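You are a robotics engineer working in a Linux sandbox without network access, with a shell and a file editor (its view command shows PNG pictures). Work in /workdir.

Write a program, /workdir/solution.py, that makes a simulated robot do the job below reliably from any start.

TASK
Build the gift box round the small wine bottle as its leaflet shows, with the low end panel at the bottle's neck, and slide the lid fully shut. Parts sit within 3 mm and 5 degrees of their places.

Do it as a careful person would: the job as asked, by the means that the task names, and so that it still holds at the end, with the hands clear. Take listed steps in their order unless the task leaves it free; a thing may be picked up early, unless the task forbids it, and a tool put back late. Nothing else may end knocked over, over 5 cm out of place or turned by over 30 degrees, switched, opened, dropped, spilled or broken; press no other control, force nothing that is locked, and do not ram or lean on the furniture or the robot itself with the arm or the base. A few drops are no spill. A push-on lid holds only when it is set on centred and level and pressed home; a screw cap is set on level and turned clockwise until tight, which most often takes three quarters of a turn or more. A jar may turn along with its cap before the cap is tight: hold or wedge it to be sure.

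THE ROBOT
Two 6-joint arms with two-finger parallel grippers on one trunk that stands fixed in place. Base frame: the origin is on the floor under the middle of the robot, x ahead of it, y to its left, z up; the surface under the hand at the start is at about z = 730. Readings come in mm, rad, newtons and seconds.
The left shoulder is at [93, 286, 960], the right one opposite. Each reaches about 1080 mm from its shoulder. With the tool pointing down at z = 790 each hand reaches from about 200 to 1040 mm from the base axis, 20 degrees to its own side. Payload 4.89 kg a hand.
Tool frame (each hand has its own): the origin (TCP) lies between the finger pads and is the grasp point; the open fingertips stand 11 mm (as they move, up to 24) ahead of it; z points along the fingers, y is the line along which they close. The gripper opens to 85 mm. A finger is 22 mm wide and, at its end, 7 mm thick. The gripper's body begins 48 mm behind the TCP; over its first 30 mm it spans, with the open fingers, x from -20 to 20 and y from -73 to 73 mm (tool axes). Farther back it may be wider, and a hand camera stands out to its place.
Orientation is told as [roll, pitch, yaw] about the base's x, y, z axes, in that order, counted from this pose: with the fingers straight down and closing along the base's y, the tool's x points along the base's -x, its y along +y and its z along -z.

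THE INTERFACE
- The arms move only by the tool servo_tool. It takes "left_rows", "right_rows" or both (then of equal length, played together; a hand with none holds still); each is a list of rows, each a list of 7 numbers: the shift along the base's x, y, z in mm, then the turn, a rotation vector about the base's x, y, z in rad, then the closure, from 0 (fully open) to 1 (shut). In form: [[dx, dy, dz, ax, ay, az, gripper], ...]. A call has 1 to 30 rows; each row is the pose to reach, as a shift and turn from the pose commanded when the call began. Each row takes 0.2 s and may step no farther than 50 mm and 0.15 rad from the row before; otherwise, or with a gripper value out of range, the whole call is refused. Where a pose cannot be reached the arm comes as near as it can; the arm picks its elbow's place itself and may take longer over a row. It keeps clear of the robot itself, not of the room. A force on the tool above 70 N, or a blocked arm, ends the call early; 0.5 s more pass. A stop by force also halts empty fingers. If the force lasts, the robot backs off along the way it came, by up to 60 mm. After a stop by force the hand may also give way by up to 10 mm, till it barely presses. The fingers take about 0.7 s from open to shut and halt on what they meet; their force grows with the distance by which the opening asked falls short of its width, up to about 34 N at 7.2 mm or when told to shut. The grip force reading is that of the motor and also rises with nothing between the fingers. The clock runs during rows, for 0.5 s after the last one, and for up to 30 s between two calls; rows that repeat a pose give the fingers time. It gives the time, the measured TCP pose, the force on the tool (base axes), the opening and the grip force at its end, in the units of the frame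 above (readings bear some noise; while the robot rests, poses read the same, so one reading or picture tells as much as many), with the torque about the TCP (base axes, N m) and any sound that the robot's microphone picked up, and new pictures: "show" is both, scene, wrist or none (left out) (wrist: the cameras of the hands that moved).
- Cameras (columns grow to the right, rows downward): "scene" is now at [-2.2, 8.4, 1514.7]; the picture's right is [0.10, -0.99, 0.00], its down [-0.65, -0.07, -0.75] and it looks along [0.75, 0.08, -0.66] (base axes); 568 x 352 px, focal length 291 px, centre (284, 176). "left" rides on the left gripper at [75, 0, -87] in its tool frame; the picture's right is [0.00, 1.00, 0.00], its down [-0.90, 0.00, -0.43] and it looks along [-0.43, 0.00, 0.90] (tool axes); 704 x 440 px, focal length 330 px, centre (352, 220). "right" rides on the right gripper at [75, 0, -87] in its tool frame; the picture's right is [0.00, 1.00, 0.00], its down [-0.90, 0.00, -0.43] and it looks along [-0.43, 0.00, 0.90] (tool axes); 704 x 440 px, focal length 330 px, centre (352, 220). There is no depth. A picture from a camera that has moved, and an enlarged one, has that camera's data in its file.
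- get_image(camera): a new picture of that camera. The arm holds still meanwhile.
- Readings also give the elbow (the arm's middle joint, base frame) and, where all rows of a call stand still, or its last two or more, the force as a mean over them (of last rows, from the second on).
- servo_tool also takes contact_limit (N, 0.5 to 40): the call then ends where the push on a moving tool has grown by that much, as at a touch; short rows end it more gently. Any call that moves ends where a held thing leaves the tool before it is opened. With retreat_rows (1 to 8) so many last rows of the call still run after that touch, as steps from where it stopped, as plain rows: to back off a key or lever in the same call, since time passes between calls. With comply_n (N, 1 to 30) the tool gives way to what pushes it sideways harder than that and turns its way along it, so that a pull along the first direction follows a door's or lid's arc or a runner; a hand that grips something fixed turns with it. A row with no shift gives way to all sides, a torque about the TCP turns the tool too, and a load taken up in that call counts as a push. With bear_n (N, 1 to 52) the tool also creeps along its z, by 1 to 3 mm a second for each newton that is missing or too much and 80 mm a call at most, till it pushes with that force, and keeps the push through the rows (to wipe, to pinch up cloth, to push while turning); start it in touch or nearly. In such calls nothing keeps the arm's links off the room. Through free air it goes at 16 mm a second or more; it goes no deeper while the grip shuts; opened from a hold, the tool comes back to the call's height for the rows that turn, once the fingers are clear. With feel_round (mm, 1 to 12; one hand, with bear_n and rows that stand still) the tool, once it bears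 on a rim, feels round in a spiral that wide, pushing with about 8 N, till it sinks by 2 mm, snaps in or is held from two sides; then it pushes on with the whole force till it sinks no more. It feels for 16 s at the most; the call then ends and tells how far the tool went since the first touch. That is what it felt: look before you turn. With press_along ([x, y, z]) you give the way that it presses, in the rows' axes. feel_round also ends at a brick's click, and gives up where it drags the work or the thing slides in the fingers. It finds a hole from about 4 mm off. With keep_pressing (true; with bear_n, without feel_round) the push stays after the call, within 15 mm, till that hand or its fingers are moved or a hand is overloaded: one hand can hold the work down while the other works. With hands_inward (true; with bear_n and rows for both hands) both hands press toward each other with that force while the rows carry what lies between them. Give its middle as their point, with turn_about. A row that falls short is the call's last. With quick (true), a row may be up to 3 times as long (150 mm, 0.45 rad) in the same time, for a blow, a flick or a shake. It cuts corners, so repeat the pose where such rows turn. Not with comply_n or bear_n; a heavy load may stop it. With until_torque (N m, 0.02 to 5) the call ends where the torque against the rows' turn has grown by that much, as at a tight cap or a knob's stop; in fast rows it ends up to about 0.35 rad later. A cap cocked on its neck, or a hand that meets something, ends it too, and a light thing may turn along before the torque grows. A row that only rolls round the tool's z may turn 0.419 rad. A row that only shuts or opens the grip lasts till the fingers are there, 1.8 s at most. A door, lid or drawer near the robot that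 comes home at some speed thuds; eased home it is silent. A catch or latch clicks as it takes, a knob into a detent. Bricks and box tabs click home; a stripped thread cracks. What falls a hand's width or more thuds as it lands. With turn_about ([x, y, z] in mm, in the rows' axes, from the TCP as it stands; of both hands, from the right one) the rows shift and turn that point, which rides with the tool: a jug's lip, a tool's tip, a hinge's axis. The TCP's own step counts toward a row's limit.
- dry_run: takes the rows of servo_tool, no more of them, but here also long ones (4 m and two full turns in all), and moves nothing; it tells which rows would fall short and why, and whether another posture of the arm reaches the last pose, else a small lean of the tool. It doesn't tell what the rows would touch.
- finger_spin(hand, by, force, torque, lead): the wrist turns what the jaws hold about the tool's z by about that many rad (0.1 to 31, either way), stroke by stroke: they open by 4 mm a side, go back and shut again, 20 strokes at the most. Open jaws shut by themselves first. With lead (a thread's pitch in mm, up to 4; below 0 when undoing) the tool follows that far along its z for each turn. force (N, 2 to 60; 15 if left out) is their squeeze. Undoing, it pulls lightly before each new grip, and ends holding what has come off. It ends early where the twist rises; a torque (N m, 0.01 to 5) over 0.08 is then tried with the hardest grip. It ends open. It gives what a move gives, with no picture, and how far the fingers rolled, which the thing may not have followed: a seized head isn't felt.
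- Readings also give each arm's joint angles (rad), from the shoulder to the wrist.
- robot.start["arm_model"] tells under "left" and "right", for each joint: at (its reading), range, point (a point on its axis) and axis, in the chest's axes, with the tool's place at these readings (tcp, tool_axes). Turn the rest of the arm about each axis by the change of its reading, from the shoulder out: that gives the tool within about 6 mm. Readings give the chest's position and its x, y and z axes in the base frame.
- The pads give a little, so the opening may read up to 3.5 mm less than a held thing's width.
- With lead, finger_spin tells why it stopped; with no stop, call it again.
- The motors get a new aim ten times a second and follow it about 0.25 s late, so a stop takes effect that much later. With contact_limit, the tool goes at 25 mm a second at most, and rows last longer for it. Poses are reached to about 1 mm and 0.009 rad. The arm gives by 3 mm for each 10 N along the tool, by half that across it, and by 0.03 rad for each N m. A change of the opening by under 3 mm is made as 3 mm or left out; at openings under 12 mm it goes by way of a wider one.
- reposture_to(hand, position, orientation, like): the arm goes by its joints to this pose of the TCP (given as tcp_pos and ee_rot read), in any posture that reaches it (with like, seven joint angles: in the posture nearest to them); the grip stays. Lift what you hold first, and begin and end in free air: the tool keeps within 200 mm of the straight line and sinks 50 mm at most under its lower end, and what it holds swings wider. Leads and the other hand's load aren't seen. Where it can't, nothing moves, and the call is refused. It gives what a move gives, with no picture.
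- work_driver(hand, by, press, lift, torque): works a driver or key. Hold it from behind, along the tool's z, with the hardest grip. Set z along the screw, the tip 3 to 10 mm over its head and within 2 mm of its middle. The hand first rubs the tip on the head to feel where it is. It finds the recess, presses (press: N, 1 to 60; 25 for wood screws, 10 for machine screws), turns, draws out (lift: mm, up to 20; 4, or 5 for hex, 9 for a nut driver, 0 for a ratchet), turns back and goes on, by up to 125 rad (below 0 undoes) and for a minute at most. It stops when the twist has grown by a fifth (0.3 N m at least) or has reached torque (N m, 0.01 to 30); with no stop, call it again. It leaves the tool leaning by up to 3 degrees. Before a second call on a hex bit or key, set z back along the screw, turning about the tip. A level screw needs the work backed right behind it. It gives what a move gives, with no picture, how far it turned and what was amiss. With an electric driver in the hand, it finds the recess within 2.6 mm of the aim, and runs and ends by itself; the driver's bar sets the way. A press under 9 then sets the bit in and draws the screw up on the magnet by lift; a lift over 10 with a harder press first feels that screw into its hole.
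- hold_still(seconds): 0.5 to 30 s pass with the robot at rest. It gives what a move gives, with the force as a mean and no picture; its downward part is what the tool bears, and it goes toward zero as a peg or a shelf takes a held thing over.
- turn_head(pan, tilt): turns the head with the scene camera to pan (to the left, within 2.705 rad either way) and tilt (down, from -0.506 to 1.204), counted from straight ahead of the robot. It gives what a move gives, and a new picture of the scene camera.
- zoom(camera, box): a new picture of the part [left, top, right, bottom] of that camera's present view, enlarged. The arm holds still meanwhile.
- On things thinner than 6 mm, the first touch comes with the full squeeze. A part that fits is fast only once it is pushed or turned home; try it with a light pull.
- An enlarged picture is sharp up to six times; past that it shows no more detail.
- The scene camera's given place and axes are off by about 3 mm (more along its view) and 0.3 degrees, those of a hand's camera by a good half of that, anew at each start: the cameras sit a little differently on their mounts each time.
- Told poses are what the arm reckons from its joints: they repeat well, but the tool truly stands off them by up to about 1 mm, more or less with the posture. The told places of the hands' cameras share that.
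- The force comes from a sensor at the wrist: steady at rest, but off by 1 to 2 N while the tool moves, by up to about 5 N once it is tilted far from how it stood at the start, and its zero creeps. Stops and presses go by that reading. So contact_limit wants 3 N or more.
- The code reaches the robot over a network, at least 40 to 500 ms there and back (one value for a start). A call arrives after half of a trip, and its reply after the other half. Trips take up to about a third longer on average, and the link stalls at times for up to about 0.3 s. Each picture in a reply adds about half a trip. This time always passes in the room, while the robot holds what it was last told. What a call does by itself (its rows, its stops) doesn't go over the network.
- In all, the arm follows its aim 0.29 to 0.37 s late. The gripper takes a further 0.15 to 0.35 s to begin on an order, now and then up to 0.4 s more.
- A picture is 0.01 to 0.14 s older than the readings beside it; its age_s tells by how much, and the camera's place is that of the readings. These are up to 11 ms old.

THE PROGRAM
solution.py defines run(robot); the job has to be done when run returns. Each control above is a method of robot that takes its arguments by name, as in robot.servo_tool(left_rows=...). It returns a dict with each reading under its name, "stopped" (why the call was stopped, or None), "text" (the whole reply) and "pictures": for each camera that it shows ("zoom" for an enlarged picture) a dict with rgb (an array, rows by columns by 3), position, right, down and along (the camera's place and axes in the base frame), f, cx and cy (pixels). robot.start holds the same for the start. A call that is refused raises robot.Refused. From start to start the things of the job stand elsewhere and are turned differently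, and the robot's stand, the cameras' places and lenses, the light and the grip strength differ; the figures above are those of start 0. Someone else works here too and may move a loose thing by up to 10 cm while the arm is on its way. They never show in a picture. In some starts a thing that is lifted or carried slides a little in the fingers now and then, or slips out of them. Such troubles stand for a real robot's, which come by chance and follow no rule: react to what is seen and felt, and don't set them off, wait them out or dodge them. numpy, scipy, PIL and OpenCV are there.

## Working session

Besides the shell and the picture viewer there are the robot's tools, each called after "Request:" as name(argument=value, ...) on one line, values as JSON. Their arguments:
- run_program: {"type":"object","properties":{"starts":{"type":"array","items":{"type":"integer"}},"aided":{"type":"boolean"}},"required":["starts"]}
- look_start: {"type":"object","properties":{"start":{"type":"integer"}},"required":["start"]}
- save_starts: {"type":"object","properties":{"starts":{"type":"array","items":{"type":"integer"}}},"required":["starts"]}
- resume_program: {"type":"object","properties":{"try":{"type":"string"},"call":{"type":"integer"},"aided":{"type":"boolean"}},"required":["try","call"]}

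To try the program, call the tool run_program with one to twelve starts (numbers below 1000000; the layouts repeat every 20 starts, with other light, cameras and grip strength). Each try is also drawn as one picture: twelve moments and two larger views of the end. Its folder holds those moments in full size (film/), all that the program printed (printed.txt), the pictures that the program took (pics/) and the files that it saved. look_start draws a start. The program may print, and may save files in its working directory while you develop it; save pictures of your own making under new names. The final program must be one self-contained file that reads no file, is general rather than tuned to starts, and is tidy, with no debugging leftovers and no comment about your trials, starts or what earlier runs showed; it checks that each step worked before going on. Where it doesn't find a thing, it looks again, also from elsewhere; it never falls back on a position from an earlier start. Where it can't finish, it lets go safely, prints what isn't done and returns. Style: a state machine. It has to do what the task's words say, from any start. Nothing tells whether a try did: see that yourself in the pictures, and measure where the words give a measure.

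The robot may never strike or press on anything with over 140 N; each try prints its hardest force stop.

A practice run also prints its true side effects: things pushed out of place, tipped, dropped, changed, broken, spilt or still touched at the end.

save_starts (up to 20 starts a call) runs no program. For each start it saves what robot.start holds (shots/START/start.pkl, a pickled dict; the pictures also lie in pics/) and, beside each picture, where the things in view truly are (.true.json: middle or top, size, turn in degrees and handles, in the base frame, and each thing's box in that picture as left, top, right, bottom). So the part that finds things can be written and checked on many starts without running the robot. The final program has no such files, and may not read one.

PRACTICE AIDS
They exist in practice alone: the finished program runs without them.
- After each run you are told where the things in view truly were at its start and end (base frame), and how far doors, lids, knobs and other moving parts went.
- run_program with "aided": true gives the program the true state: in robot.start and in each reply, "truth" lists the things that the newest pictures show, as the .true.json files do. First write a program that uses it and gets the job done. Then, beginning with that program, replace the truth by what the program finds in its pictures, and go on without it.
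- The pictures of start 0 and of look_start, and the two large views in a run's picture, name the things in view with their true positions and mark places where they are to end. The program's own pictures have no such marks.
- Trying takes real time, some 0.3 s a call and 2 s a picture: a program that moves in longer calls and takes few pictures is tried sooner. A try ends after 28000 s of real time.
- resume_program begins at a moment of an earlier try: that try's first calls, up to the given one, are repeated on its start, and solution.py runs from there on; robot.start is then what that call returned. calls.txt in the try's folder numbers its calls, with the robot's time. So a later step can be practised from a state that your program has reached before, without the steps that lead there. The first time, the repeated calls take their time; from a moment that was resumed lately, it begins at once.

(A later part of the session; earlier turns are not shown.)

```bash
cd /workdir/dev; cat src/a_geometry.py src/b_models.py
```

```text
"""Builds the wine gift box round its bottle, in the order of the leaflet, and slides the lid shut.

Every thing has a model made of boxes and edges. The edges are fitted to the pictures to tell
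where it is; the boxes tell what hides it and what a hand would run into. Lengths are in mm,
angles in degrees unless they are named as rad, poses are 4 x 4 matrices in the base frame.
"""
import contextlib
import functools
import itertools
from dataclasses import dataclass, replace

import cv2
import numpy as np
from scipy.spatial.transform import Rotation

X, Y, Z = np.eye(3)
QUARTER_TURNS = np.rint(Rotation.create_group('O').as_matrix())


# ---------------------------------------------------------------------------- poses and boxes

def frame(at=(0, 0, 0), turn=(0, 0, 0)):
    """The pose at a point, turned by a rotation vector in degrees."""
    pose = np.eye(4)
    pose[:3, :3] = Rotation.from_rotvec(np.radians(turn)).as_matrix()
    pose[:3, 3] = at
    return pose


def level(x, y, z, yaw=0.0):
    return frame((x, y, z), yaw * Z)


def from_axes(x, y, z, at):
    return np.vstack([np.column_stack([x, y, z, at]), [0, 0, 0, 1]])


def inverse(pose):
    return np.linalg.inv(pose)


def shifted(pose, by):
    return frame(by) @ pose


def backed(pose, by):
    """A tool pose drawn back along its fingers."""
    return pose @ frame(-by * Z)


def placed(pose, points):
    return np.asarray(points, float) @ pose[:3, :3].T + pose[:3, 3]


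def unit(vectors):
    vectors = np.asarray(vectors, float)
    return vectors / np.maximum(np.linalg.norm(vectors, axis=-1, keepdims=True), 1e-9)


def cross(a, b):
    """The cross product of two single vectors, much faster than numpy's."""
    return np.array([a[1] * b[2] - a[2] * b[1], a[2] * b[0] - a[0] * b[2], a[0] * b[1] - a[1] * b[0]])


def turn_between(start, end):
    """The rotation vector, in degrees and base axes, that turns one pose into the other."""
    return np.degrees(Rotation.from_matrix(end[:3, :3] @ start[:3, :3].T).as_rotvec())


def apart(start, end):
    """Distance and angle between two poses."""
    return np.linalg.norm(end[:3, 3] - start[:3, 3]), np.linalg.norm(turn_between(start, end))


def is_near(first, second, distance, angle):
    return np.all(np.less(apart(first, second), (distance, angle)))


def angle_between(a, b):
    return np.degrees(np.arccos(np.clip(unit(a) @ unit(b), -1, 1)))


def heading(direction):
    return np.degrees(np.arctan2(direction[1], direction[0]))


def blend(start, end, share, extra_turns=0):
    """A pose on the way between two others; the turn about the vertical may go the long way."""
    whole = Rotation.from_matrix(end[:3, :3] @ start[:3, :3].T)
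    quat = whole.as_quat(canonical=True)
    twist = np.degrees(2 * np.arctan2(quat[2], quat[3]))
    swing = turn_between(start, frame(turn=-twist * Z) @ end)
    pose = frame(turn=share * (twist + 360 * extra_turns) * Z) @ frame(turn=share * swing) @ start
    pose[:3, 3] = start[:3, 3] + share * (end[:3, 3] - start[:3, 3])
    return pose


def grid(*ranges):
    """All combinations of some ranges; each is 0 or (from, to, step)."""
    axes = [np.arange(r[0], r[1] + r[2] / 2, r[2]) if r else [0.0] for r in ranges]
    return np.array(list(itertools.product(*axes)))


def padded(points, by):
    """The corners of a cube round each point."""
    return (np.asarray(points)[:, None] + grid(*[(-by, by, 2 * by)] * 3)).reshape(-1, 3)


def boxes(*spans):
    """Boxes from (x0, x1, y0, y1, z0, z1). Each is five rows: its axes, middle and half size."""
    spans = np.reshape(spans, (-1, 3, 2)).astype(float)
    axes = np.tile(np.eye(3), (len(spans), 1, 1))
    half = np.abs(spans[..., 1] - spans[..., 0]) / 2
    return np.concatenate([axes, spans.mean(2)[:, None], half[:, None]], 1)


def beam(start, end, across, width, depth):
    """A box from one point to another, `width` wide along the direction `across`."""
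    start, end = np.asarray(start, float), np.asarray(end, float)
    along = unit(end - start)
    third = unit(cross(along, across))
    half = np.array([np.linalg.norm(end - start), width, depth]) / 2
    return np.array([[along, cross(third, along), third, (start + end) / 2, half]])


def placed_boxes(pose, group):
    moved = group.copy()
    moved[:, :4] = group[:, :4] @ pose[:3, :3].T
    moved[:, 3] += pose[:3, 3]
    return moved


def grown(group, by):
    bigger = group.copy()
    bigger[:, 4] += by
    return bigger


def corners(group):
    signs = np.array(list(itertools.product((-1, 1), repeat=3)))
    return group[:, None, 3] + (signs * group[:, None, 4]) @ group[:, :3]


def clearance(first, second):
    """The least gap between two groups of boxes, by separating axes; at most 60."""
    span = [np.einsum('nij,ni->nj', np.abs(g[:, :3]), g[:, 4]) for g in (first, second)]
    rough = np.abs(first[:, None, 3] - second[None, :, 3]) - span[0][:, None] - span[1][None]
    near = np.nonzero(rough.max(2) < 60)
    if not len(near[0]):
        return 60.0
    a, b = first[near[0]], second[near[1]]
    crossed = np.cross(a[:, :3, None], b[:, None, :3]).reshape(-1, 9, 3)
    axes = np.concatenate([a[:, :3], b[:, :3], unit(crossed)], 1)
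    gaps = np.abs(np.einsum('nkj,nj->nk', axes, b[:, 3] - a[:, 3]))
    for g in (a, b):
        gaps -= np.einsum('nki,ni->nk', np.abs(axes @ g[:, :3].transpose(0, 2, 1)), g[:, 4])
    gaps[:, 6:][np.linalg.norm(crossed, axis=2) < 1e-3] = -np.inf
    return min(60.0, gaps.max(1).min())


def first_hits(eye, points, group):
    """What share of its way from the eye to each point a ray goes before it enters one of the boxes."""
    origin = np.einsum('mij,mj->mi', group[:, :3], eye - group[:, 3])
    rays = np.einsum('mij,nj->nmi', group[:, :3], points - eye)
    rays[np.abs(rays) < 1e-9] = 1e-9
    half = group[:, 4] - 0.4
    low, high = (-half - origin) / rays, (half - origin) / rays
    enters, leaves = np.minimum(low, high).max(2), np.maximum(low, high).min(2)
    return np.where((enters < leaves) & (enters > 0), enters, np.inf).min(1)


def hidden(eye, points, group):
    return first_hits(eye, points, group) < 0.998


# ---------------------------------------------------------------------------- models of the things

def edge(start, end, normal_a, normal_b):
    """Marks along an edge. Each is four rows: point, direction, the normals of its two faces.

    Long edges are marked more thinly, so that they don't outvote the short ones.
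    """
    length = np.linalg.norm(end - start)
    count = int(1.8 * np.sqrt(length))
    points = start + np.outer((np.arange(count) + 0.5) / count, end - start)
    return np.array([[point, (end - start) / length, normal_a, normal_b] for point in points])


def prism(outline, low, high, axes=(X, Y, Z)):
    """Marks on the outer edges of a counter-clockwise outline drawn out along the third axis."""
    ring = np.array(outline, float) @ np.array(axes[:2])
    up = axes[2]
    sides = unit(np.roll(ring, -1, 0) - ring)
    normal = np.cross(axes[0], axes[1])
    outward = np.cross(sides, normal)
    marks = []
    for k, (point, following) in enumerate(zip(ring, np.roll(ring, -1, 0))):
        marks.append(edge(point + low * up, following + low * up, outward[k], -up))
        marks.append(edge(point + high * up, following + high * up, outward[k], up))
        if np.cross(sides[k - 1], sides[k]) @ normal > 0.6:
            marks.append(edge(point + low * up, point + high * up, outward[k - 1], outward[k]))
    return np.concatenate(marks)


def block(x0, x1, y0, y1, z0, z1):
    return prism([(x0, y0), (x1, y0), (x1, y1), (x0, y1)], z0, z1)


def rim(x, y, half_x, half_y):
    """Marks round a rectangle that is seen from above at z = 0."""
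    marks = block(x - half_x, x + half_x, y - half_y, y + half_y, -10, 0)
    marks = marks[marks[:, 0, 2] == 0]
    marks[:, 2:] = Z
    return marks


class Shape:
    """A solid: `solids` are its boxes, of which `trim` are walnut, and `marks` lie on its edges."""

    def __init__(self, spans, marks=None, trim=()):
        self.solids, self.trim = boxes(*spans, *trim), boxes(*trim)
        self.marks = np.concatenate(marks or [block(*span) for span in (*spans, *trim)])
        self.corners = corners(self.solids).reshape(-1, 3)
        self.middle = (self.corners.min(0) + self.corners.max(0)) / 2

    def marks_for(self, eye):
        """The marks that are turned to an eye, given in the shape's own frame."""
        sight = unit(eye - self.marks[:, 0])
        facing = np.einsum('nkj,nj->nk', self.marks[:, 2:], sight)
        outline = (facing.max(1) > 0.02) & (facing.min(1) <= 0.02)
        return self.marks[outline | (facing.min(1) > 0.15)]


class BottleShape(Shape):
    """A solid of revolution about z, whose outline depends on where it is seen from.

    To an eye close by, the glass mirrors too much to show a true outline.
    """
    PROFILE = np.array([(0, 26), (107, 26), (142, 13), (157, 13), (158, 13.3), (196, 13.3)])

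    def __init__(self):
        spans = [(-a, a, -b, b, 0, 107) for a, b in ((26, 3), (3, 26), (23, 12), (12, 23), (18.5, 18.5))]
        spans += [(-13, 13, -13, 13, 107, 126)] + [(-a, a, -b, b, 126, 196) for a, b in ((12, 5), (5, 12), (9, 9))]
        rings = []
        for radius, z, end in ((25.3, 0.3, -Z), (13.3, 158, None), (13.3, 196, Z)):
            for angle in np.radians(np.arange(0, 360, 8)):
                out = np.cos(angle) * X + np.sin(angle) * Y
                rings.append([[radius * out + z * Z, np.cross(Z, out), out, out if end is None else end]])
        super().__init__(spans, rings)

    def marks_for(self, eye):
        if np.linalg.norm(eye - self.middle) < 140:
            return self.marks[:0]
        z = np.append(np.arange(4.0, 158, 6.0), np.arange(159.0, 196, 3.0))
        radius = np.interp(z, *self.PROFILE.T)
        slope = (np.interp(z + 2, *self.PROFILE.T) - np.interp(z - 2, *self.PROFILE.T)) / 4
        cosine = (radius + slope * (eye[2] - z)) / np.hypot(eye[0], eye[1])
        z, radius, slope, cosine = (v[np.abs(cosine) < 0.95] for v in (z, radius, slope, cosine))
        marks = [super().marks_for(eye)]
        for side in (-1, 1):
            angle = np.arctan2(eye[1], eye[0]) + side * np.arccos(cosine)
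            out = np.outer(np.cos(angle), X) + np.outer(np.sin(angle), Y)
            points = radius[:, None] * out + np.outer(z, Z)
            marks.append(np.stack([points, unit(slope[:, None] * out + Z), out, out], 1))
        return np.concatenate(marks)


def cradle_shape(half, height, radius):
    """A plate whose notch is an arc round the bottle's axis, which lies 40 above its foot."""
    limit = np.arccos((40 - height) / radius)
    arc = [(radius * np.sin(a), 40 - radius * np.cos(a)) for a in np.linspace(limit, -limit, 8)]
    outline = [(-half, 0), (half, 0), (half, height), *arc, (-half, height)]
    spans = [(-half, half, -4, 4, 0, 40 - radius)]
    spans += [(s * arc[0][0], s * half, -4, 4, 0, height) for s in (-1, 1)]
    spans += [(s * arc[2][0], s * half, -4, 4, 0, arc[2][1]) for s in (-1, 1)]
    return Shape(spans, [prism(outline, -4, 4, (X, Z, Y))])


def post_shape():
    """Grooves run down the +x and +y faces; z = 0 is the shoulder above the tenon."""
    outline = [(-9, -9), (9, -9), (9, -3.3), (4.7, -3.3), (4.7, 3.3), (9, 3.3), (9, 9),
               (3.3, 9), (3.3, 4.7), (-3.3, 4.7), (-3.3, 9), (-9, 9)]
    tenon = (-6, 6, -6, 6, -7.5, 0)
    spans = [(-9, 4.7, -9, 4.7, 0, 76), (0, 9, -9, -3.3, 0, 76), (-9, -3.3, 0, 9, 0, 76),
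             (3.3, 9, 3.3, 9, 0, 76), tenon]
    below = block(-6, 6, -6, 6, -7, 0)
    return Shape(spans, [prism(outline, 0, 76), below[below[:, 0, 2] < 0]])


def end_panel_shape(height, *trim):
    """A plate whose lowest 2 mm are tapered, which alone tells which way up a plain one lies."""
    taper = [[(s * (45.8 + 0.6 * z), t * (1.8 + 0.6 * z), z), unit((0.6 * s, 0.6 * t, 1)), s * X, t * Y]
             for s in (-1, 1) for t in (-1, 1) for z in np.linspace(0.4, 1.0, 4)]
    spans = [(-47, 47, -3, 3, 2, height), (-45.8, 45.8, -1.8, 1.8, 0, 2)]
    strips = [marks[(marks[:, 0, 2] < height) & (np.abs(marks[:, 0, 1]) == 4)] for marks in (block(*span) for span in trim)]
    return Shape(spans, [block(-47, 47, -3, 3, 0, height), taper, *strips], trim)


def lid_shape():
    """The tapered nose is at -x and the handle at +x; z = 0 is the underside."""
    outline = [(-111, -40.5), (-107, -42.5), (111, -42.5), (111, 42.5), (-107, 42.5), (-111, 40.5)]
    plate = prism(outline, 0, 6)
    nose = plate[:, 0, 0] < -110
    plate[nose, 0, 2] = 1.2 + 0.6 * plate[nose, 0, 2]
    handle = (95, 110, -25.5, 25.5, 6, 21.5)
    return Shape([(-111, 111, -42.5, 42.5, 0, 6)], [plate, block(*handle)], [handle])


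@dataclass(frozen=True, eq=False)
class Kind:
    """A sort of part.

    spots:      for each of its materials, points inside it that show this material
    material:   what it is made of apart from its trim, if that is the same all over
    sites:      where fingers can take it, best first: the axis along which they close, the box between them
    twins:      turns about z that leave it as it was
    lookalikes: turns about z that change it only a little
    entries:    how far before its seat it meets the box, each time anew
    pauses:     how far before its seat it is looked at again
    way_out:    the floor's direction from which it comes
    play:       how far it may lie off its seat: along the floor's y, upward, and as a lean
    joint:      what holds it in the box
    sag:        how far its weight may tilt it against the pads
    """
    name: str
    shape: Shape
    spots: dict
    material: str
    sites: tuple
    twins: tuple = (0,)
    lookalikes: tuple = ()
    entries: tuple = (7.5,)
    pauses: tuple = ()
    way_out: tuple = (0, 0, 1)
    play: tuple = (0.4, 3.0, 1.5)
    joint: str = 'cradles'
    sag: float = 0.25

    def flips(self):
        """The distinct quarter turns about its middle after which it fills much the same room."""
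        size, middle, flips = np.ptp(self.shape.corners, axis=0), self.shape.middle, []
        for turn in QUARTER_TURNS:
            flip = from_axes(*turn, middle) @ frame(-middle)
            known = any(is_near(flip, other @ level(0, 0, 0, twin), 1, 1) for other in flips for twin in self.twins)
            if not known and np.allclose(np.abs(turn) @ size, size, atol=8):
                flips.append(flip)
        return flips


def panel_kind(name, shape, half, height, face, twins, more_sites=()):
    sites = [(1, (x - 11, x + 11, *face, height - 18, height)) for x in (0, -half / 2, half / 2)]
    sites += [(2, (x - 11, x + 11, -3, 3, 0, height)) for x in (0, -half / 2, half / 2, 11 - half, half - 11)]
    spots = {'pine': grid((3 - half, half - 3, (half - 3) / 4), 0, (3, height - 3, (height - 6) / 4))}
    return Kind(name, shape, spots, 'pine', (*sites, *more_sites), twins, entries=(76.0,), pauses=(80.0,), joint='grooves')


def cradle_kind(name, half, height, radius, sites):
    points = grid((2.5 - half, half - 2.5, (half - 2.5) / 4), 0, (2.5, height - 2.5, (height - 5) / 4))
    spots = {'cherry': points[np.linalg.norm(points - 40 * Z, axis=1) > radius + 2]}
    horns = [(2, (s * (half - 14), s * half, -4, 4, 0, height)) for s in (-1, 1)]
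    return Kind(name, cradle_shape(half, height, radius), spots, 'cherry', (*sites, *horns), (0, 180),
                play=(0.4, 3.0, 3.0), joint='socket')


# Plates have x along their length, y across their faces and z = 0 at their lower edge.
POST = Kind('corner post', post_shape(), {'walnut': grid((-5, 5, 10), (-5, 5, 10), (-3, 73, 9.5))}, 'walnut',
            tuple((axis, (-9, 9, -9, 9, z, z + 30)) for z in (46, 23, 0) for axis in (0, 1)),
            lookalikes=(90, 180, 270), play=(0.4, 3.0, 3.0), joint='socket')
FOOT_CRADLE = cradle_kind('foot cradle', 35, 27, 26.4,
                          ((0, (-35, 35, -4, 4, 11, 27)), (0, (-35, 35, -4, 4, 0, 16)),
                           (1, (9, 31, -4, 4, 10, 21)), (1, (-31, -9, -4, 4, 10, 21)), (2, (-11, 11, -4, 4, 0, 16))))
NECK_CRADLE = cradle_kind('neck cradle', 22, 37, 13.4, ((1, (-11, 11, -4, 4, 11, 29)), (0, (-22, 22, -4, 4, 15, 37))))
BOTTLE = Kind('bottle', BottleShape(),
              {'capsule': grid((-6, 6, 12), (-6, 6, 12), (163, 191, 7)),
               'glass': grid((-12, 12, 24), (-12, 12, 24), (8, 116, 18))}, None,
              ((0, (-26, 26, -9, 9, 67, 89)), (0, (-26, 26, -9, 9, 82, 104))), tuple(range(0, 360, 10)),
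              entries=(10.0,), play=(3.0, 3.0, 1.5))
RAILS = [(-98.6, 98.6, 3, 13, 71, 76), (-98.6, 98.6, 3, 13, 58.7, 64.7)]
SIDE_PANEL = panel_kind('side panel', Shape([(-103, 103, -3, 3, 0, 76)], trim=RAILS), 103, 76, (-3, 13), (0,),
                        [(2, (x - 11, x + 11, 4, 13, 58.7, 76)) for x in (-50, 50)])
STRIPS = [(-42.5, 42.5, 3, 4, 70.7, 76), (-42.5, 42.5, -4, -3, 70.7, 76)]
TALL_PANEL = panel_kind('tall end panel', end_panel_shape(76, *STRIPS), 47, 76, (-4, 4), (0, 180))
LOW_PANEL = panel_kind('low end panel', end_panel_shape(64), 47, 64, (-3, 3), (0, 180))
LID = Kind('lid', lid_shape(), {'pine': grid((-106, 90, 28), (-38, 38, 19), (3, 3, 1))}, 'pine',
           ((0, (94.5, 110.5, -11, 11, 7, 22)),),
           entries=(222.0, 204.0, 6.0), pauses=(180.0, 100.0, 25.0), way_out=(0, -1, 0), play=(3.0, 0.2, 0.1),
           joint='rails', sag=0.5)

# The box floor has z = 0 at its top and the bottle's foot towards +y.
FLOOR = Shape([(-67, 67, -123, 123, -14, 0)],
              [rim(0, 0, 67, 123), rim(0, 60, 35.2, 4.2), rim(0, -72, 22.2, 4.2)]
              + [rim(x, y, 6.2, 6.2) for x in (-52, 52) for y in (-108, 108)])

# The leaflet's steps, each with its part's seat in the floor's frame.
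STEPS = [(POST, level(52, 108, 0, 180)), (POST, level(52, -108, 0, 90)),
         (POST, level(-52, 108, 0, -90)), (POST, level(-52, -108, 0, 0)),
         (FOOT_CRADLE, level(0, 60, -7.7)), (NECK_CRADLE, level(0, -72, -7.7)),
         (BOTTLE, frame((0, 97.5, 32), 90 * X)),
         (SIDE_PANEL, level(52, 0, 0, 90)), (SIDE_PANEL, level(-52, 0, 0, -90)),
         (TALL_PANEL, level(0, 108, 0)), (LOW_PANEL, level(0, -108, 0)),
         (LID, level(0, -6, 64.8, -90))]

# The kit's frame is that of the floor as it is laid out on the board.
TABLE_HEIGHT, TABLE_TOP, BOARD_TOP = 730.0, -26.0, -14.0
BOARD = Shape([(-170, 140, -440, 440, TABLE_TOP, BOARD_TOP)])
RACK_SPANS = [(-148, -112, -395, -185, BOARD_TOP, 0), (-135, -84, 177, 423, BOARD_TOP, -1),
              (-84, 75, 177, 423, BOARD_TOP, 11)]
RACKS = Shape(RACK_SPANS + [(-56, 16, -385, -190, BOARD_TOP, 2)], [block(*span) for span in RACK_SPANS])
PINE_RACKS = [0, 3]
TABLE_AND_LEAFLETS = np.concatenate([boxes((-900, 900, -1200, 1200, -90, TABLE_TOP)),
                                     beam((161, 0, -28), (307, 0, 237), Y, 880, 8)])
RACKED = [(POST, level(-130, y, 0, yaw)) for y, yaw in ((-215, 0), (-265, -90), (-315, -90), (-365, 180))]
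RACKED += [(NECK_CRADLE, level(-115, 236, -9, -90)), (SIDE_PANEL, level(50, 300, -9, -90)),
           (SIDE_PANEL, level(-5, 300, -9, -90)), (TALL_PANEL, level(-60, 236, -9, -90)),
           (LOW_PANEL, level(-60, 364, -9, -90)), (LID, level(-20, -286, 2, -90))]


class Body:
    """A shape at the pose where it is believed to be, with its material if that is the same all over."""

    def __init__(self, shape, pose, material=None):
        self.shape, self.pose, self.material = shape, pose, material

    @property
    def solids(self):
        return placed_boxes(self.pose, self.shape.solids)

    @property
    def middle(self):
        return placed(self.pose, self.shape.middle)

    @property
    def corners(self):
        return placed(self.pose, self.shape.corners)


class Part(Body):
    """A part of the kit.

    `step` is the number of the step that built it in, if one has; a part is `askew` if it
    doesn't sit well there and no hand can get at it.
    """

    def __init__(self, kind, pose):
        super().__init__(kind.shape, pose, kind.material)
        self.kind, self.step, self.askew = kind, None, False
```

```bash
cd /workdir/dev; cat src/c_vision.py src/d_arm.py
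```

```text
# ---------------------------------------------------------------------------- fitting models to pictures

EDGE_CONTRAST = 0.025
GAMMA = 2.2

# For each material: the logarithms of red and of blue over green, how far they may stray,
# and the least and greatest logarithm of green.
MATERIALS = {'teal': (-0.36, 0.03, 0.2, 3.0, 6.0), 'pine': (0.18, -0.29, 0.19, 3.3, 6.0),
             'walnut': (0.3, -0.25, 0.25, 0.0, 4.55), 'cherry': (0.5, -0.39, 0.26, 2.0, 4.9),
             'capsule': (1.3, 0.2, 0.8, 0.0, 5.0), 'glass': (0.0, -0.05, 0.35, 0.0, 4.0)}
FLOOR_TINT = np.array([1.14, 1.0, 0.765])


def likeness(colours, material):
    """For each colour, from 0 to 1, how well it suits a material; in a glare, red can rise no more."""
    red, blue, stray, darkest, brightest = MATERIALS[material]
    logs = np.log(colours + 5)
    green = logs[..., 1]
    glare = np.clip((colours[..., 1] - 210) / 45, 0, 1)
    off = np.hypot(logs[..., 0] - green - red * (1 - glare), logs[..., 2] - green - blue * (1 - 0.1 * glare))
    shade = np.minimum(green - darkest, brightest - green)
    return np.clip(np.minimum(3 * (1.15 - off / stray), 1 + 4 * shade), 0, 1)


class View:
    """A picture with its camera's pose, and the boxes of the robot that stood in it."""

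    def __init__(self, picture, pose, gains, robot_solids):
        self.pose = pose
        light = (picture['rgb'] * gains ** (1 - (picture['rgb'] / 255) ** 6)).astype(np.float32) ** GAMMA
        self.image = cv2.GaussianBlur(light, (0, 0), 0.8) ** (1 / GAMMA)
        self.size = np.array(self.image.shape[1::-1])
        self.focal = picture['f']
        self.centre = np.array([picture['cx'], picture['cy']]) - 0.5
        self.robot_solids = robot_solids

    @property
    def eye(self):
        return self.pose[:3, 3]

    def project(self, points):
        local = (points - self.eye) @ self.pose[:3, :3]
        return self.centre + self.focal * local[..., :2] / np.maximum(local[..., 2:], 1e-3)

    def rays(self, pixels):
        """The directions through some pixels, each 1 long in the camera's depth."""
        return (pixels - self.centre) / self.focal @ self.pose[:3, :2].T + self.pose[:3, 2]

    def shows(self, points, solids):
        """Which points lie in the picture and are hidden neither by the boxes nor by the robot."""
        pixels = self.project(points)
        seen = ((pixels > 4) & (pixels < self.size - 5)).all(-1)
        seen[seen] = ~hidden(self.eye, points[seen], np.concatenate([solids, self.robot_solids]))
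        return seen

    def sample(self, pixels):
        pixels = pixels.astype(np.float32)
        return cv2.remap(self.image, pixels[..., 0], pixels[..., 1], cv2.INTER_LINEAR,
                         borderMode=cv2.BORDER_REPLICATE)

    def read(self, values, points):
        """Looks up a map of the picture's size where the points appear; 0 outside it."""
        pixels = np.rint(self.project(points)).astype(int)
        inside = ((pixels >= 0) & (pixels < self.size)).all(-1)
        pixels[~inside] = 0
        return values[pixels[..., 1], pixels[..., 0]] * inside

    def edge_maps(self, blur):
        """For eight directions across an edge, how clear such an edge is near each pixel."""
        brightness = np.linalg.norm(self.image, axis=2) + 60
        down, right = np.gradient(self.image, axis=(0, 1))
        changes = [np.linalg.norm(right * np.cos(a) + down * np.sin(a), axis=2) / brightness
                   for a in np.arange(8) * np.pi / 8]
        maps = [np.clip((changes[k] - changes[k - 4] - EDGE_CONTRAST / 2) / 0.05, 0, 1) for k in range(8)]
        disc = cv2.getStructuringElement(cv2.MORPH_ELLIPSE, (2 * int(blur / 2) + 1,) * 2)
        return [cv2.GaussianBlur(cv2.dilate(merit.astype(np.float32), disc), (0, 0), blur) for merit in maps]


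class Trace:
    """The edges of one body as they should appear in one view, and what the picture has there."""

    def __init__(self, view, body, solids):
        self.view, self.body = view, body
        marks = body.shape.marks_for(placed(inverse(body.pose), view.eye))
        points = placed(body.pose, marks[:, 0])
        ahead = view.project(points + 0.5 * marks[:, 1] @ body.pose[:3, :3].T)
        pixels = view.project(points)
        keep = view.shows(points, solids)
        depth = np.linalg.norm(points - view.eye, axis=1)
        keep &= np.linalg.norm(ahead - pixels, axis=1) > 0.1 * view.focal / depth
        self.points, self.pixels = marks[keep, 0], pixels[keep]
        self.along = unit(ahead - pixels)[keep]
        self.across = self.along[:, ::-1] * (-1, 1)
        inside = view.project(points - 0.5 * marks[:, 2:].sum(1) @ body.pose[:3, :3].T) - pixels
        self.across[np.einsum('nj,nj->n', inside[keep], self.across) < 0] *= -1
        within = marks[keep, None, 0] - 0.1 * marks[keep, None, 2:].sum(2) - body.shape.trim[:, 3]
        self.on_trim = (np.abs(within) < body.shape.trim[:, 4]).all(2).any(1)
        self.scale = view.focal / np.linalg.norm(body.middle - view.eye)
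        self.found = self.strength = None

    def __len__(self):
        return len(self.points)

    def contrast(self, reach):
        """Across each mark, from -reach to reach pixels: the change of light, the relative change
        of colour, and how well the colour a little farther in suits the body."""
        steps = np.arange(-reach - 1, reach + 4)
        line = self.pixels[:, None] + steps[:, None] * self.across[:, None]
        colours = sum(self.view.sample(line + k * self.along[:, None]) for k in (-1.5, 0, 1.5)) / 3
        before, after = colours[:, :-4], colours[:, 2:-2]
        change = np.linalg.norm(after ** GAMMA - before ** GAMMA, axis=2)
        relative = np.linalg.norm(after - before, axis=2) / 2 / (np.linalg.norm(colours[:, 1:-3], axis=2) + 60)
        suits = likeness(colours, self.body.material) if self.body.material else np.ones(line.shape[:2])
        suits[self.on_trim] = likeness(colours[self.on_trim], 'walnut')
        return change, relative, np.maximum(suits[:, 3:-1], suits[:, 4:]).clip(0.25)

    def match(self, reach):
        """Finds for each mark the most telling edge within reach."""
        change, relative, suits = self.contrast(reach + 1)
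        before, here, after, relative = change[:, :-2], change[:, 1:-1], change[:, 2:], relative[:, 1:-1]
        steps = np.arange(-reach, reach + 1)
        peaks = ((here >= before) & (here > after) & (relative > EDGE_CONTRAST)) * suits[:, 1:-1]
        merit = peaks * np.minimum(relative, 0.15) * np.exp(-(steps / (reach + 0.5)) ** 2)
        best = (np.arange(len(self)), merit.argmax(1))
        bend = np.minimum(before[best] - 2 * here[best] + after[best], -1e-9)
        offset = steps[best[1]] + np.clip((before[best] - after[best]) / (2 * bend), -1, 1)
        self.found = self.pixels + offset[:, None] * self.across
        self.strength = peaks[best] * np.minimum(relative[best] / 0.08, 1)

    def misses(self):
        pixels = self.view.project(placed(self.body.pose, self.points))
        return np.einsum('nj,nj->n', self.found - pixels, self.across)

    def slopes(self, freedom):
        """Pixels across each edge for each of the six motions of a freedom."""
        points = placed(self.body.pose, self.points)
        axes = self.view.pose[:3, :3]
        local = (points - self.view.eye) @ axes
        depth_part = -np.einsum('nj,nj->n', self.across, local[:, :2] / local[:, 2:])
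        pull = self.view.focal / local[:, 2:] * np.column_stack([self.across, depth_part]) @ axes.T
        result = np.zeros((len(self), 6))
        for mover, sign in ((self.body, 1), (self.view, -1)):
            if mover in freedom.pivots:
                pivot = freedom.pivots[mover] @ freedom.motion
                result[:, :3] += sign * pull @ pivot[:3, :3]
                result[:, 3:] += sign * np.radians(np.cross(points - pivot[:3, 3], pull) @ pivot[:3, :3])
        return result


class Freedom:
    """Lets bodies or cameras shift and turn together, each way by about its spread.

    The six motions are counted in the pivot's axes; without a pivot, in each mover's own.
    """

    def __init__(self, movers, spread, pivot=None):
        self.pivots = {mover: mover.pose if pivot is None else pivot for mover in movers}
        self.starts = {mover: mover.pose for mover in movers}
        self.spread = np.maximum(spread, 1e-3)
        self.value = np.zeros(6)

    @property
    def motion(self):
        return frame(self.value[:3], self.value[3:])

    def add(self, change):
        self.value = self.value + change
        for mover, pivot in self.pivots.items():
            mover.pose = pivot @ self.motion @ inverse(pivot) @ self.starts[mover]


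def traces_of(views, bodies, scenery):
    solids = np.concatenate([body.solids for body in dict.fromkeys([*bodies, *scenery])])
    traces = [Trace(view, body, solids) for view in views for body in bodies]
    return [trace for trace in traces if len(trace)]


def scores(traces, freedom, changes, slack):
    """How well the edges would lie on contrast after each change, give or take `slack` mm."""
    total = np.zeros(len(changes))
    for trace in traces:
        moves = changes @ trace.slopes(freedom).T
        reach = int(min(np.abs(moves).max(), 90)) + 2
        _, relative, suits = trace.contrast(reach)
        merit = suits * np.clip((relative - EDGE_CONTRAST / 2) / 0.06, 0, 1)
        blur = max(0.7, slack * trace.scale)
        merit = cv2.GaussianBlur(merit, (int(6 * blur) | 1, 1), blur)
        index = np.clip(np.rint(moves).astype(int) + reach, 0, 2 * reach)
        total += merit[np.arange(len(trace)), index].sum(1)
    return total


def search(views, bodies, scenery, freedom, changes, slack=0.7):
    """Moves a freedom to the best of many trial changes, as a start for `fit`.

    Where the pictures leave a doubt, things are taken to have stayed in place.
    """
    total = scores(traces_of(views, bodies, scenery), freedom, changes, slack)
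    total += 3 * np.exp(-np.sum((freedom.value + changes) ** 2, 1) / 8)
    freedom.add(changes[total.argmax()])


def fit(views, bodies, scenery, freedoms, reaches=(6, 4, 2, 2)):
    """Moves the freedoms till the bodies' edges lie on those of the pictures.

    Blur makes a body look a little fatter or thinner all round; that much is left out.
    """
    weight = np.concatenate([1 / freedom.spread ** 2 for freedom in freedoms])
    for reach in reaches:
        traces = traces_of(views, bodies, scenery)
        for trace in traces:
            trace.match(reach)
        for _ in range(3):
            normal = np.diag(weight)
            pull = -weight * np.concatenate([freedom.value for freedom in freedoms])
            for trace in traces:
                misses = trace.misses()
                trust = trace.strength / (1 + (misses / (0.3 * reach)) ** 2)
                slopes = np.hstack([trace.slopes(freedom) for freedom in freedoms])
                weighted = slopes.T * trust - np.outer(trust @ slopes, trust) / (trust.sum() + 8)
                normal = normal + weighted @ slopes
                pull = pull + weighted @ misses
            for freedom, change in zip(freedoms, np.linalg.solve(normal, pull).reshape(-1, 6)):
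                freedom.add(change)


def confirmations(views, bodies, scenery):
    """For each mark on the bodies' visible edges, from 0 to 1, how clearly the pictures confirm it."""
    values = [np.zeros(0)]
    for trace in traces_of(views, bodies, scenery):
        trace.match(2)
        values.append(trace.strength * (np.abs(trace.misses()) < max(1.3, 0.45 * trace.scale)))
    return np.concatenate(values)


# ---------------------------------------------------------------------------- the arms and cameras

FULL_OPENING = 85.0
TOOL_DOWN = np.diag([-1.0, 1.0, -1.0, 1.0])
HAND_CAMERA = frame((75, 0, -87), -25.5 * Y) @ frame(turn=90 * Z)


class Setback(Exception):
    """A step went wrong; the message tells how, and the weight how much it counts towards giving up."""

    def __init__(self, message, weight=1):
        super().__init__(message)
        self.weight = weight


def told_pose(picture):
    pose = from_axes(*(picture[key] for key in ('right', 'down', 'along', 'position')))
    pose[:3, :3] = Rotation.from_matrix(pose[:3, :3]).as_matrix()
    return pose


def fingertip(opening):
    """How far ahead of the TCP the fingertips stand; they swing on links of 57 mm."""
    return 24 - 57.15 + np.sqrt(57.15 ** 2 - (opening / 2 - 6.2) ** 2)


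@functools.lru_cache(None)
def finger_solids(opening):
    tip, inner = fingertip(opening), opening / 2
    spans = []
    for s in (-1, 1):
        spans += [(-11, 11, s * inner, s * (inner + 7), tip - 38, tip),
                  (-7.5, 7.5, s * (inner + 7), s * (inner + 14), tip - 42, tip - 7)]
    return boxes(*spans)


@functools.lru_cache(None)
def palm_solids(opening):
    """Finger links, gripper body, camera and the box opposite the camera, in the tool frame."""
    tip, inner = fingertip(opening), opening / 2
    swing = 0.57 - np.arcsin((inner - 6.2) / 57.15)
    links = [((inner + 12, tip - 38), (inner + 27, tip - 57), 28), ((inner + 8, tip - 43), (13, -84), 39),
             ((inner + 23, tip - 52), (31 + 33 * np.cos(swing), -95 + 32 * np.sin(swing)), 28)]
    group = [boxes((-20, 20, -30, 30, -80, -48), (-20, 20, -64, 64, -96, -64), (-38, 38, -40, 40, -200, -76),
                   (62, 100, -16, 16, -122, -81), (-57, -30, -25, 25, -130, -78))]
    for s, (start, end, width) in itertools.product((-1, 1), links):
        group.append(beam((0, s * start[0], start[1]), (0, s * end[0], end[1]), X, width, 13))
    return np.concatenate(group)


@dataclass
class Posture:
    """How much reach an arm has left, how far its wrist is spun, and the beams along its links."""
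    spare_reach: float
    spin: float
    beams: list

    def links(self):
        return np.concatenate([beam(start, end, across, size, size) for start, end, across, size in self.beams])


class Arm:
    """One arm: its kinematics, its latest readings, what it holds and the rows that move it."""

    def __init__(self, robot, name):
        self.robot, self.name = robot, name
        self.side = 1 if name == 'left' else -1
        model = robot.start['arm_model'][name]
        points, axes = np.array(model['point']), np.array(model['axis'])
        self.base = points[0] + robot.start['chest position']
        self.upper = np.linalg.norm(cross(points[3] - points[1], axes[1]))
        self.fore = np.linalg.norm(cross(points[4] - points[3], axes[1]))
        self.offset = (points[5] - points[0]) @ axes[1]
        self.wrist = abs((points[6] - points[5]) @ axes[5])
        self.hand = abs((np.array(model['tcp']) - points[5]) @ axes[6])
        self.spin_limit = np.degrees(model['range'][6][1]) - 5
        self.load = self.hold = None
        self.bias, self.sightings = np.zeros(3), 0
        self.read(robot.start)
        self.sight(robot.start['pictures'][name])
        self.aim, self.checks = self.pose, 3
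        self.asked = FULL_OPENING if self.opening > 80 else 0.0

    def read(self, reply):
        turn = Rotation.from_euler('xyz', reply[self.name + '_ee_rot']).as_rotvec(degrees=True)
        self.reading = frame(reply[self.name + '_tcp_pos'], turn) @ TOOL_DOWN
        self.opening = float(np.clip(reply[self.name + '_opening'], 0, FULL_OPENING))
        self.believe(shifted(self.reading, self.bias))

    def sight(self, picture):
        """Takes the tool's pose from that of its camera, which is steadier than the readings."""
        self.believe(told_pose(picture) @ inverse(HAND_CAMERA))
        self.sightings += 1
        self.bias = self.bias + (self.pose[:3, 3] - self.reading[:3, 3] - self.bias) / self.sightings

    def believe(self, pose):
        self.pose = pose
        if self.load:
            self.load.pose = pose @ self.hold

    def carry(self, part):
        """From now on the part rides with the tool as it stands; None for an empty hand."""
        self.load = part
        self.hold = inverse(self.pose) @ part.pose if part else None

    def check_aim(self):
        """In free air the tool stands at its aim, give or take; the mean of such checks tells the aim."""
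        self.checks += 1
        self.aim = blend(self.aim, self.pose, 1 / self.checks)

    def upward_force(self):
        reply = self.robot.hold_still(seconds=0.8)
        return reply[self.name + '_ft_force'][2]

    def posture(self, pose):
        """The elbow-up posture for a tool pose; None if it is out of reach or near a lock."""
        tool = pose[:3, 2]
        centre = pose[:3, 3] - self.hand * tool
        out = (centre - self.base)[:2]
        if np.linalg.norm(out) < 300:
            return None
        bearing = np.arctan2(out[1], out[0]) - np.arcsin(self.offset / np.linalg.norm(out))
        ahead = np.cos(bearing) * X + np.sin(bearing) * Y
        aside = cross(Z, ahead)
        link = cross(tool, aside)
        if np.linalg.norm(link) < 0.35:
            return None
        link = unit(link)
        knuckle = centre - self.wrist * link
        root = knuckle - self.offset * aside
        reach = np.linalg.norm(root - self.base)
        spare = self.upper + self.fore - reach
        spin = np.degrees(np.arctan2(cross(link, pose[:3, 0]) @ tool, -link @ pose[:3, 0]))
        if spare < 6 or abs(spin) > self.spin_limit:
            return None
        line = (root - self.base) / reach
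        foot = (reach ** 2 + self.upper ** 2 - self.fore ** 2) / (2 * reach)
        elbow = self.base + foot * line + np.sqrt(self.upper ** 2 - foot ** 2) * cross(line, aside)
        inward = np.sign(self.offset) * aside
        return Posture(spare, spin, [
            (centre - 60 * tool, centre + 60 * tool, link, 84), (knuckle - 60 * link, centre, aside, 84),
            (root - 60 * inward, knuckle, link, 84), (elbow, root, aside, 90),
            (elbow - 45 * inward, elbow + 205 * inward, line, 120),
            (self.base + 138 * inward, elbow + 138 * inward, aside, 130)])

    @property
    def solids(self):
        """The boxes of the arm and hand as they stand."""
        hand = np.concatenate([finger_solids(round(self.opening)), palm_solids(round(self.opening))])
        posture = self.posture(self.pose)
        return np.concatenate([placed_boxes(self.pose, hand)] + ([posture.links] if posture else []))

    def follow(self, poses, **options):
        """Runs through poses, one for each row; tells why it stopped, if it did.

        Rows count from the aim: the pose last asked for, which the tool only comes near to.
        After a stop the aim is known only roughly.
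        """
        closure = 1 - self.asked / FULL_OPENING
        for first in range(0, len(poses), 29):
            chunk = poses[first:first + 29]
            rows = [[*(pose[:3, 3] - self.aim[:3, 3]), *np.radians(turn_between(self.aim, pose)), closure]
                    for pose in chunk + chunk[-1:]]
            reply = self.robot.servo_tool(**{self.name + '_rows': np.array(rows).tolist()}, show='none', **options)
            self.read(reply)
            stopped = reply['stopped'] or (None if is_near(self.pose, chunk[-1], 10, 5) else 'the arm fell short')
            if stopped:
                self.aim, self.checks = self.pose, 0
                return stopped
            self.aim = chunk[-1]
        if not options and np.linalg.norm(rows[-1][:3]) > 20:
            self.check_aim()
        return None

    def line(self, goal, step=30.0, **options):
        return self.follow(between(self.aim, goal, step), **options)

    def set_opening(self, opening):
        self.asked = float(np.clip(opening, 0, FULL_OPENING))
        self.follow([self.aim] * 2)


def between(start, end, step=30.0, extra_turns=0):
    """Poses on a straight line, at most `step` mm and 7 degrees apart; the last is the end."""
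    turned = sum(apart(blend(start, end, k / 4, extra_turns), blend(start, end, (k + 1) / 4, extra_turns))[1]
                 for k in range(4))
    count = int(max(apart(start, end)[0] / step, turned / min(7.0, step)) - 0.01) + 1
    return [blend(start, end, k / count, extra_turns) for k in range(1, count + 1)]


class Cameras:
    """Takes pictures and corrects their told poses by what calibration has found."""

    def __init__(self, robot, arms):
        self.robot, self.arms = robot, arms
        names = ['scene'] + [arm.name for arm in arms]
        self.mounts = {name: np.eye(4) for name in names}
        self.gains = {name: np.ones(3) for name in names}
        self.whole = {name: self.view(name, robot.start['pictures'][name]) for name in names}

    def view(self, name, picture):
        robot_solids = grown(np.concatenate([arm.solids for arm in self.arms]), 2.0)
        return View(picture, told_pose(picture) @ self.mounts[name], self.gains[name], robot_solids)

    def balance(self, name, views, floor):
        """Takes the colour cast out of a camera's pictures, by the pine of the floor in the first."""
        points = placed(floor.pose, list(itertools.product(range(-40, 41, 10), range(-50, 41, 10), (0,))))
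        colour = np.median(views[0].sample(views[0].project(points)[None])[0], 0)
        gains = np.clip(FLOOR_TINT * colour[1] / colour, 0.85, 1.18)
        self.gains[name] = self.gains[name] * gains
        for view in views:
            view.image *= gains

    def hand(self, arm):
        picture = self.robot.get_image(camera=arm.name)['pictures'][arm.name]
        arm.sight(picture)
        return self.view(arm.name, picture)

    def turn_head(self, pan, tilt):
        self.whole['scene'] = self.view('scene', self.robot.turn_head(pan=pan, tilt=tilt)['pictures']['scene'])
        return self.whole['scene']

    def zoom(self, name, points):
        """The part of a camera's view that shows these points, enlarged."""
        if name != 'scene':
            self.whole[name].pose = self.arms[name == 'right'].pose @ HAND_CAMERA
        size, pixels = self.whole[name].size, self.whole[name].project(points)
        low, high = pixels.min(0) - 4, pixels.max(0) + 4
        extent = size * np.clip(np.max((high - low) / size), 1 / 6, 1)
        corner = np.clip((low + high - extent) / 2, 0, size - extent)
        box = [int(value) for value in (*corner, *(corner + extent))]
        return self.view(name, self.robot.zoom(camera=name, box=box)['pictures']['zoom'])

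    def all_round(self, arm, points):
        """Pictures of some points from the hand that is near them, the head and the other hand."""
        others = [other.name for other in self.arms if other is not arm and not other.load]
        return [self.hand(arm)] + [self.zoom(name, points) for name in ('scene', *others)]
```

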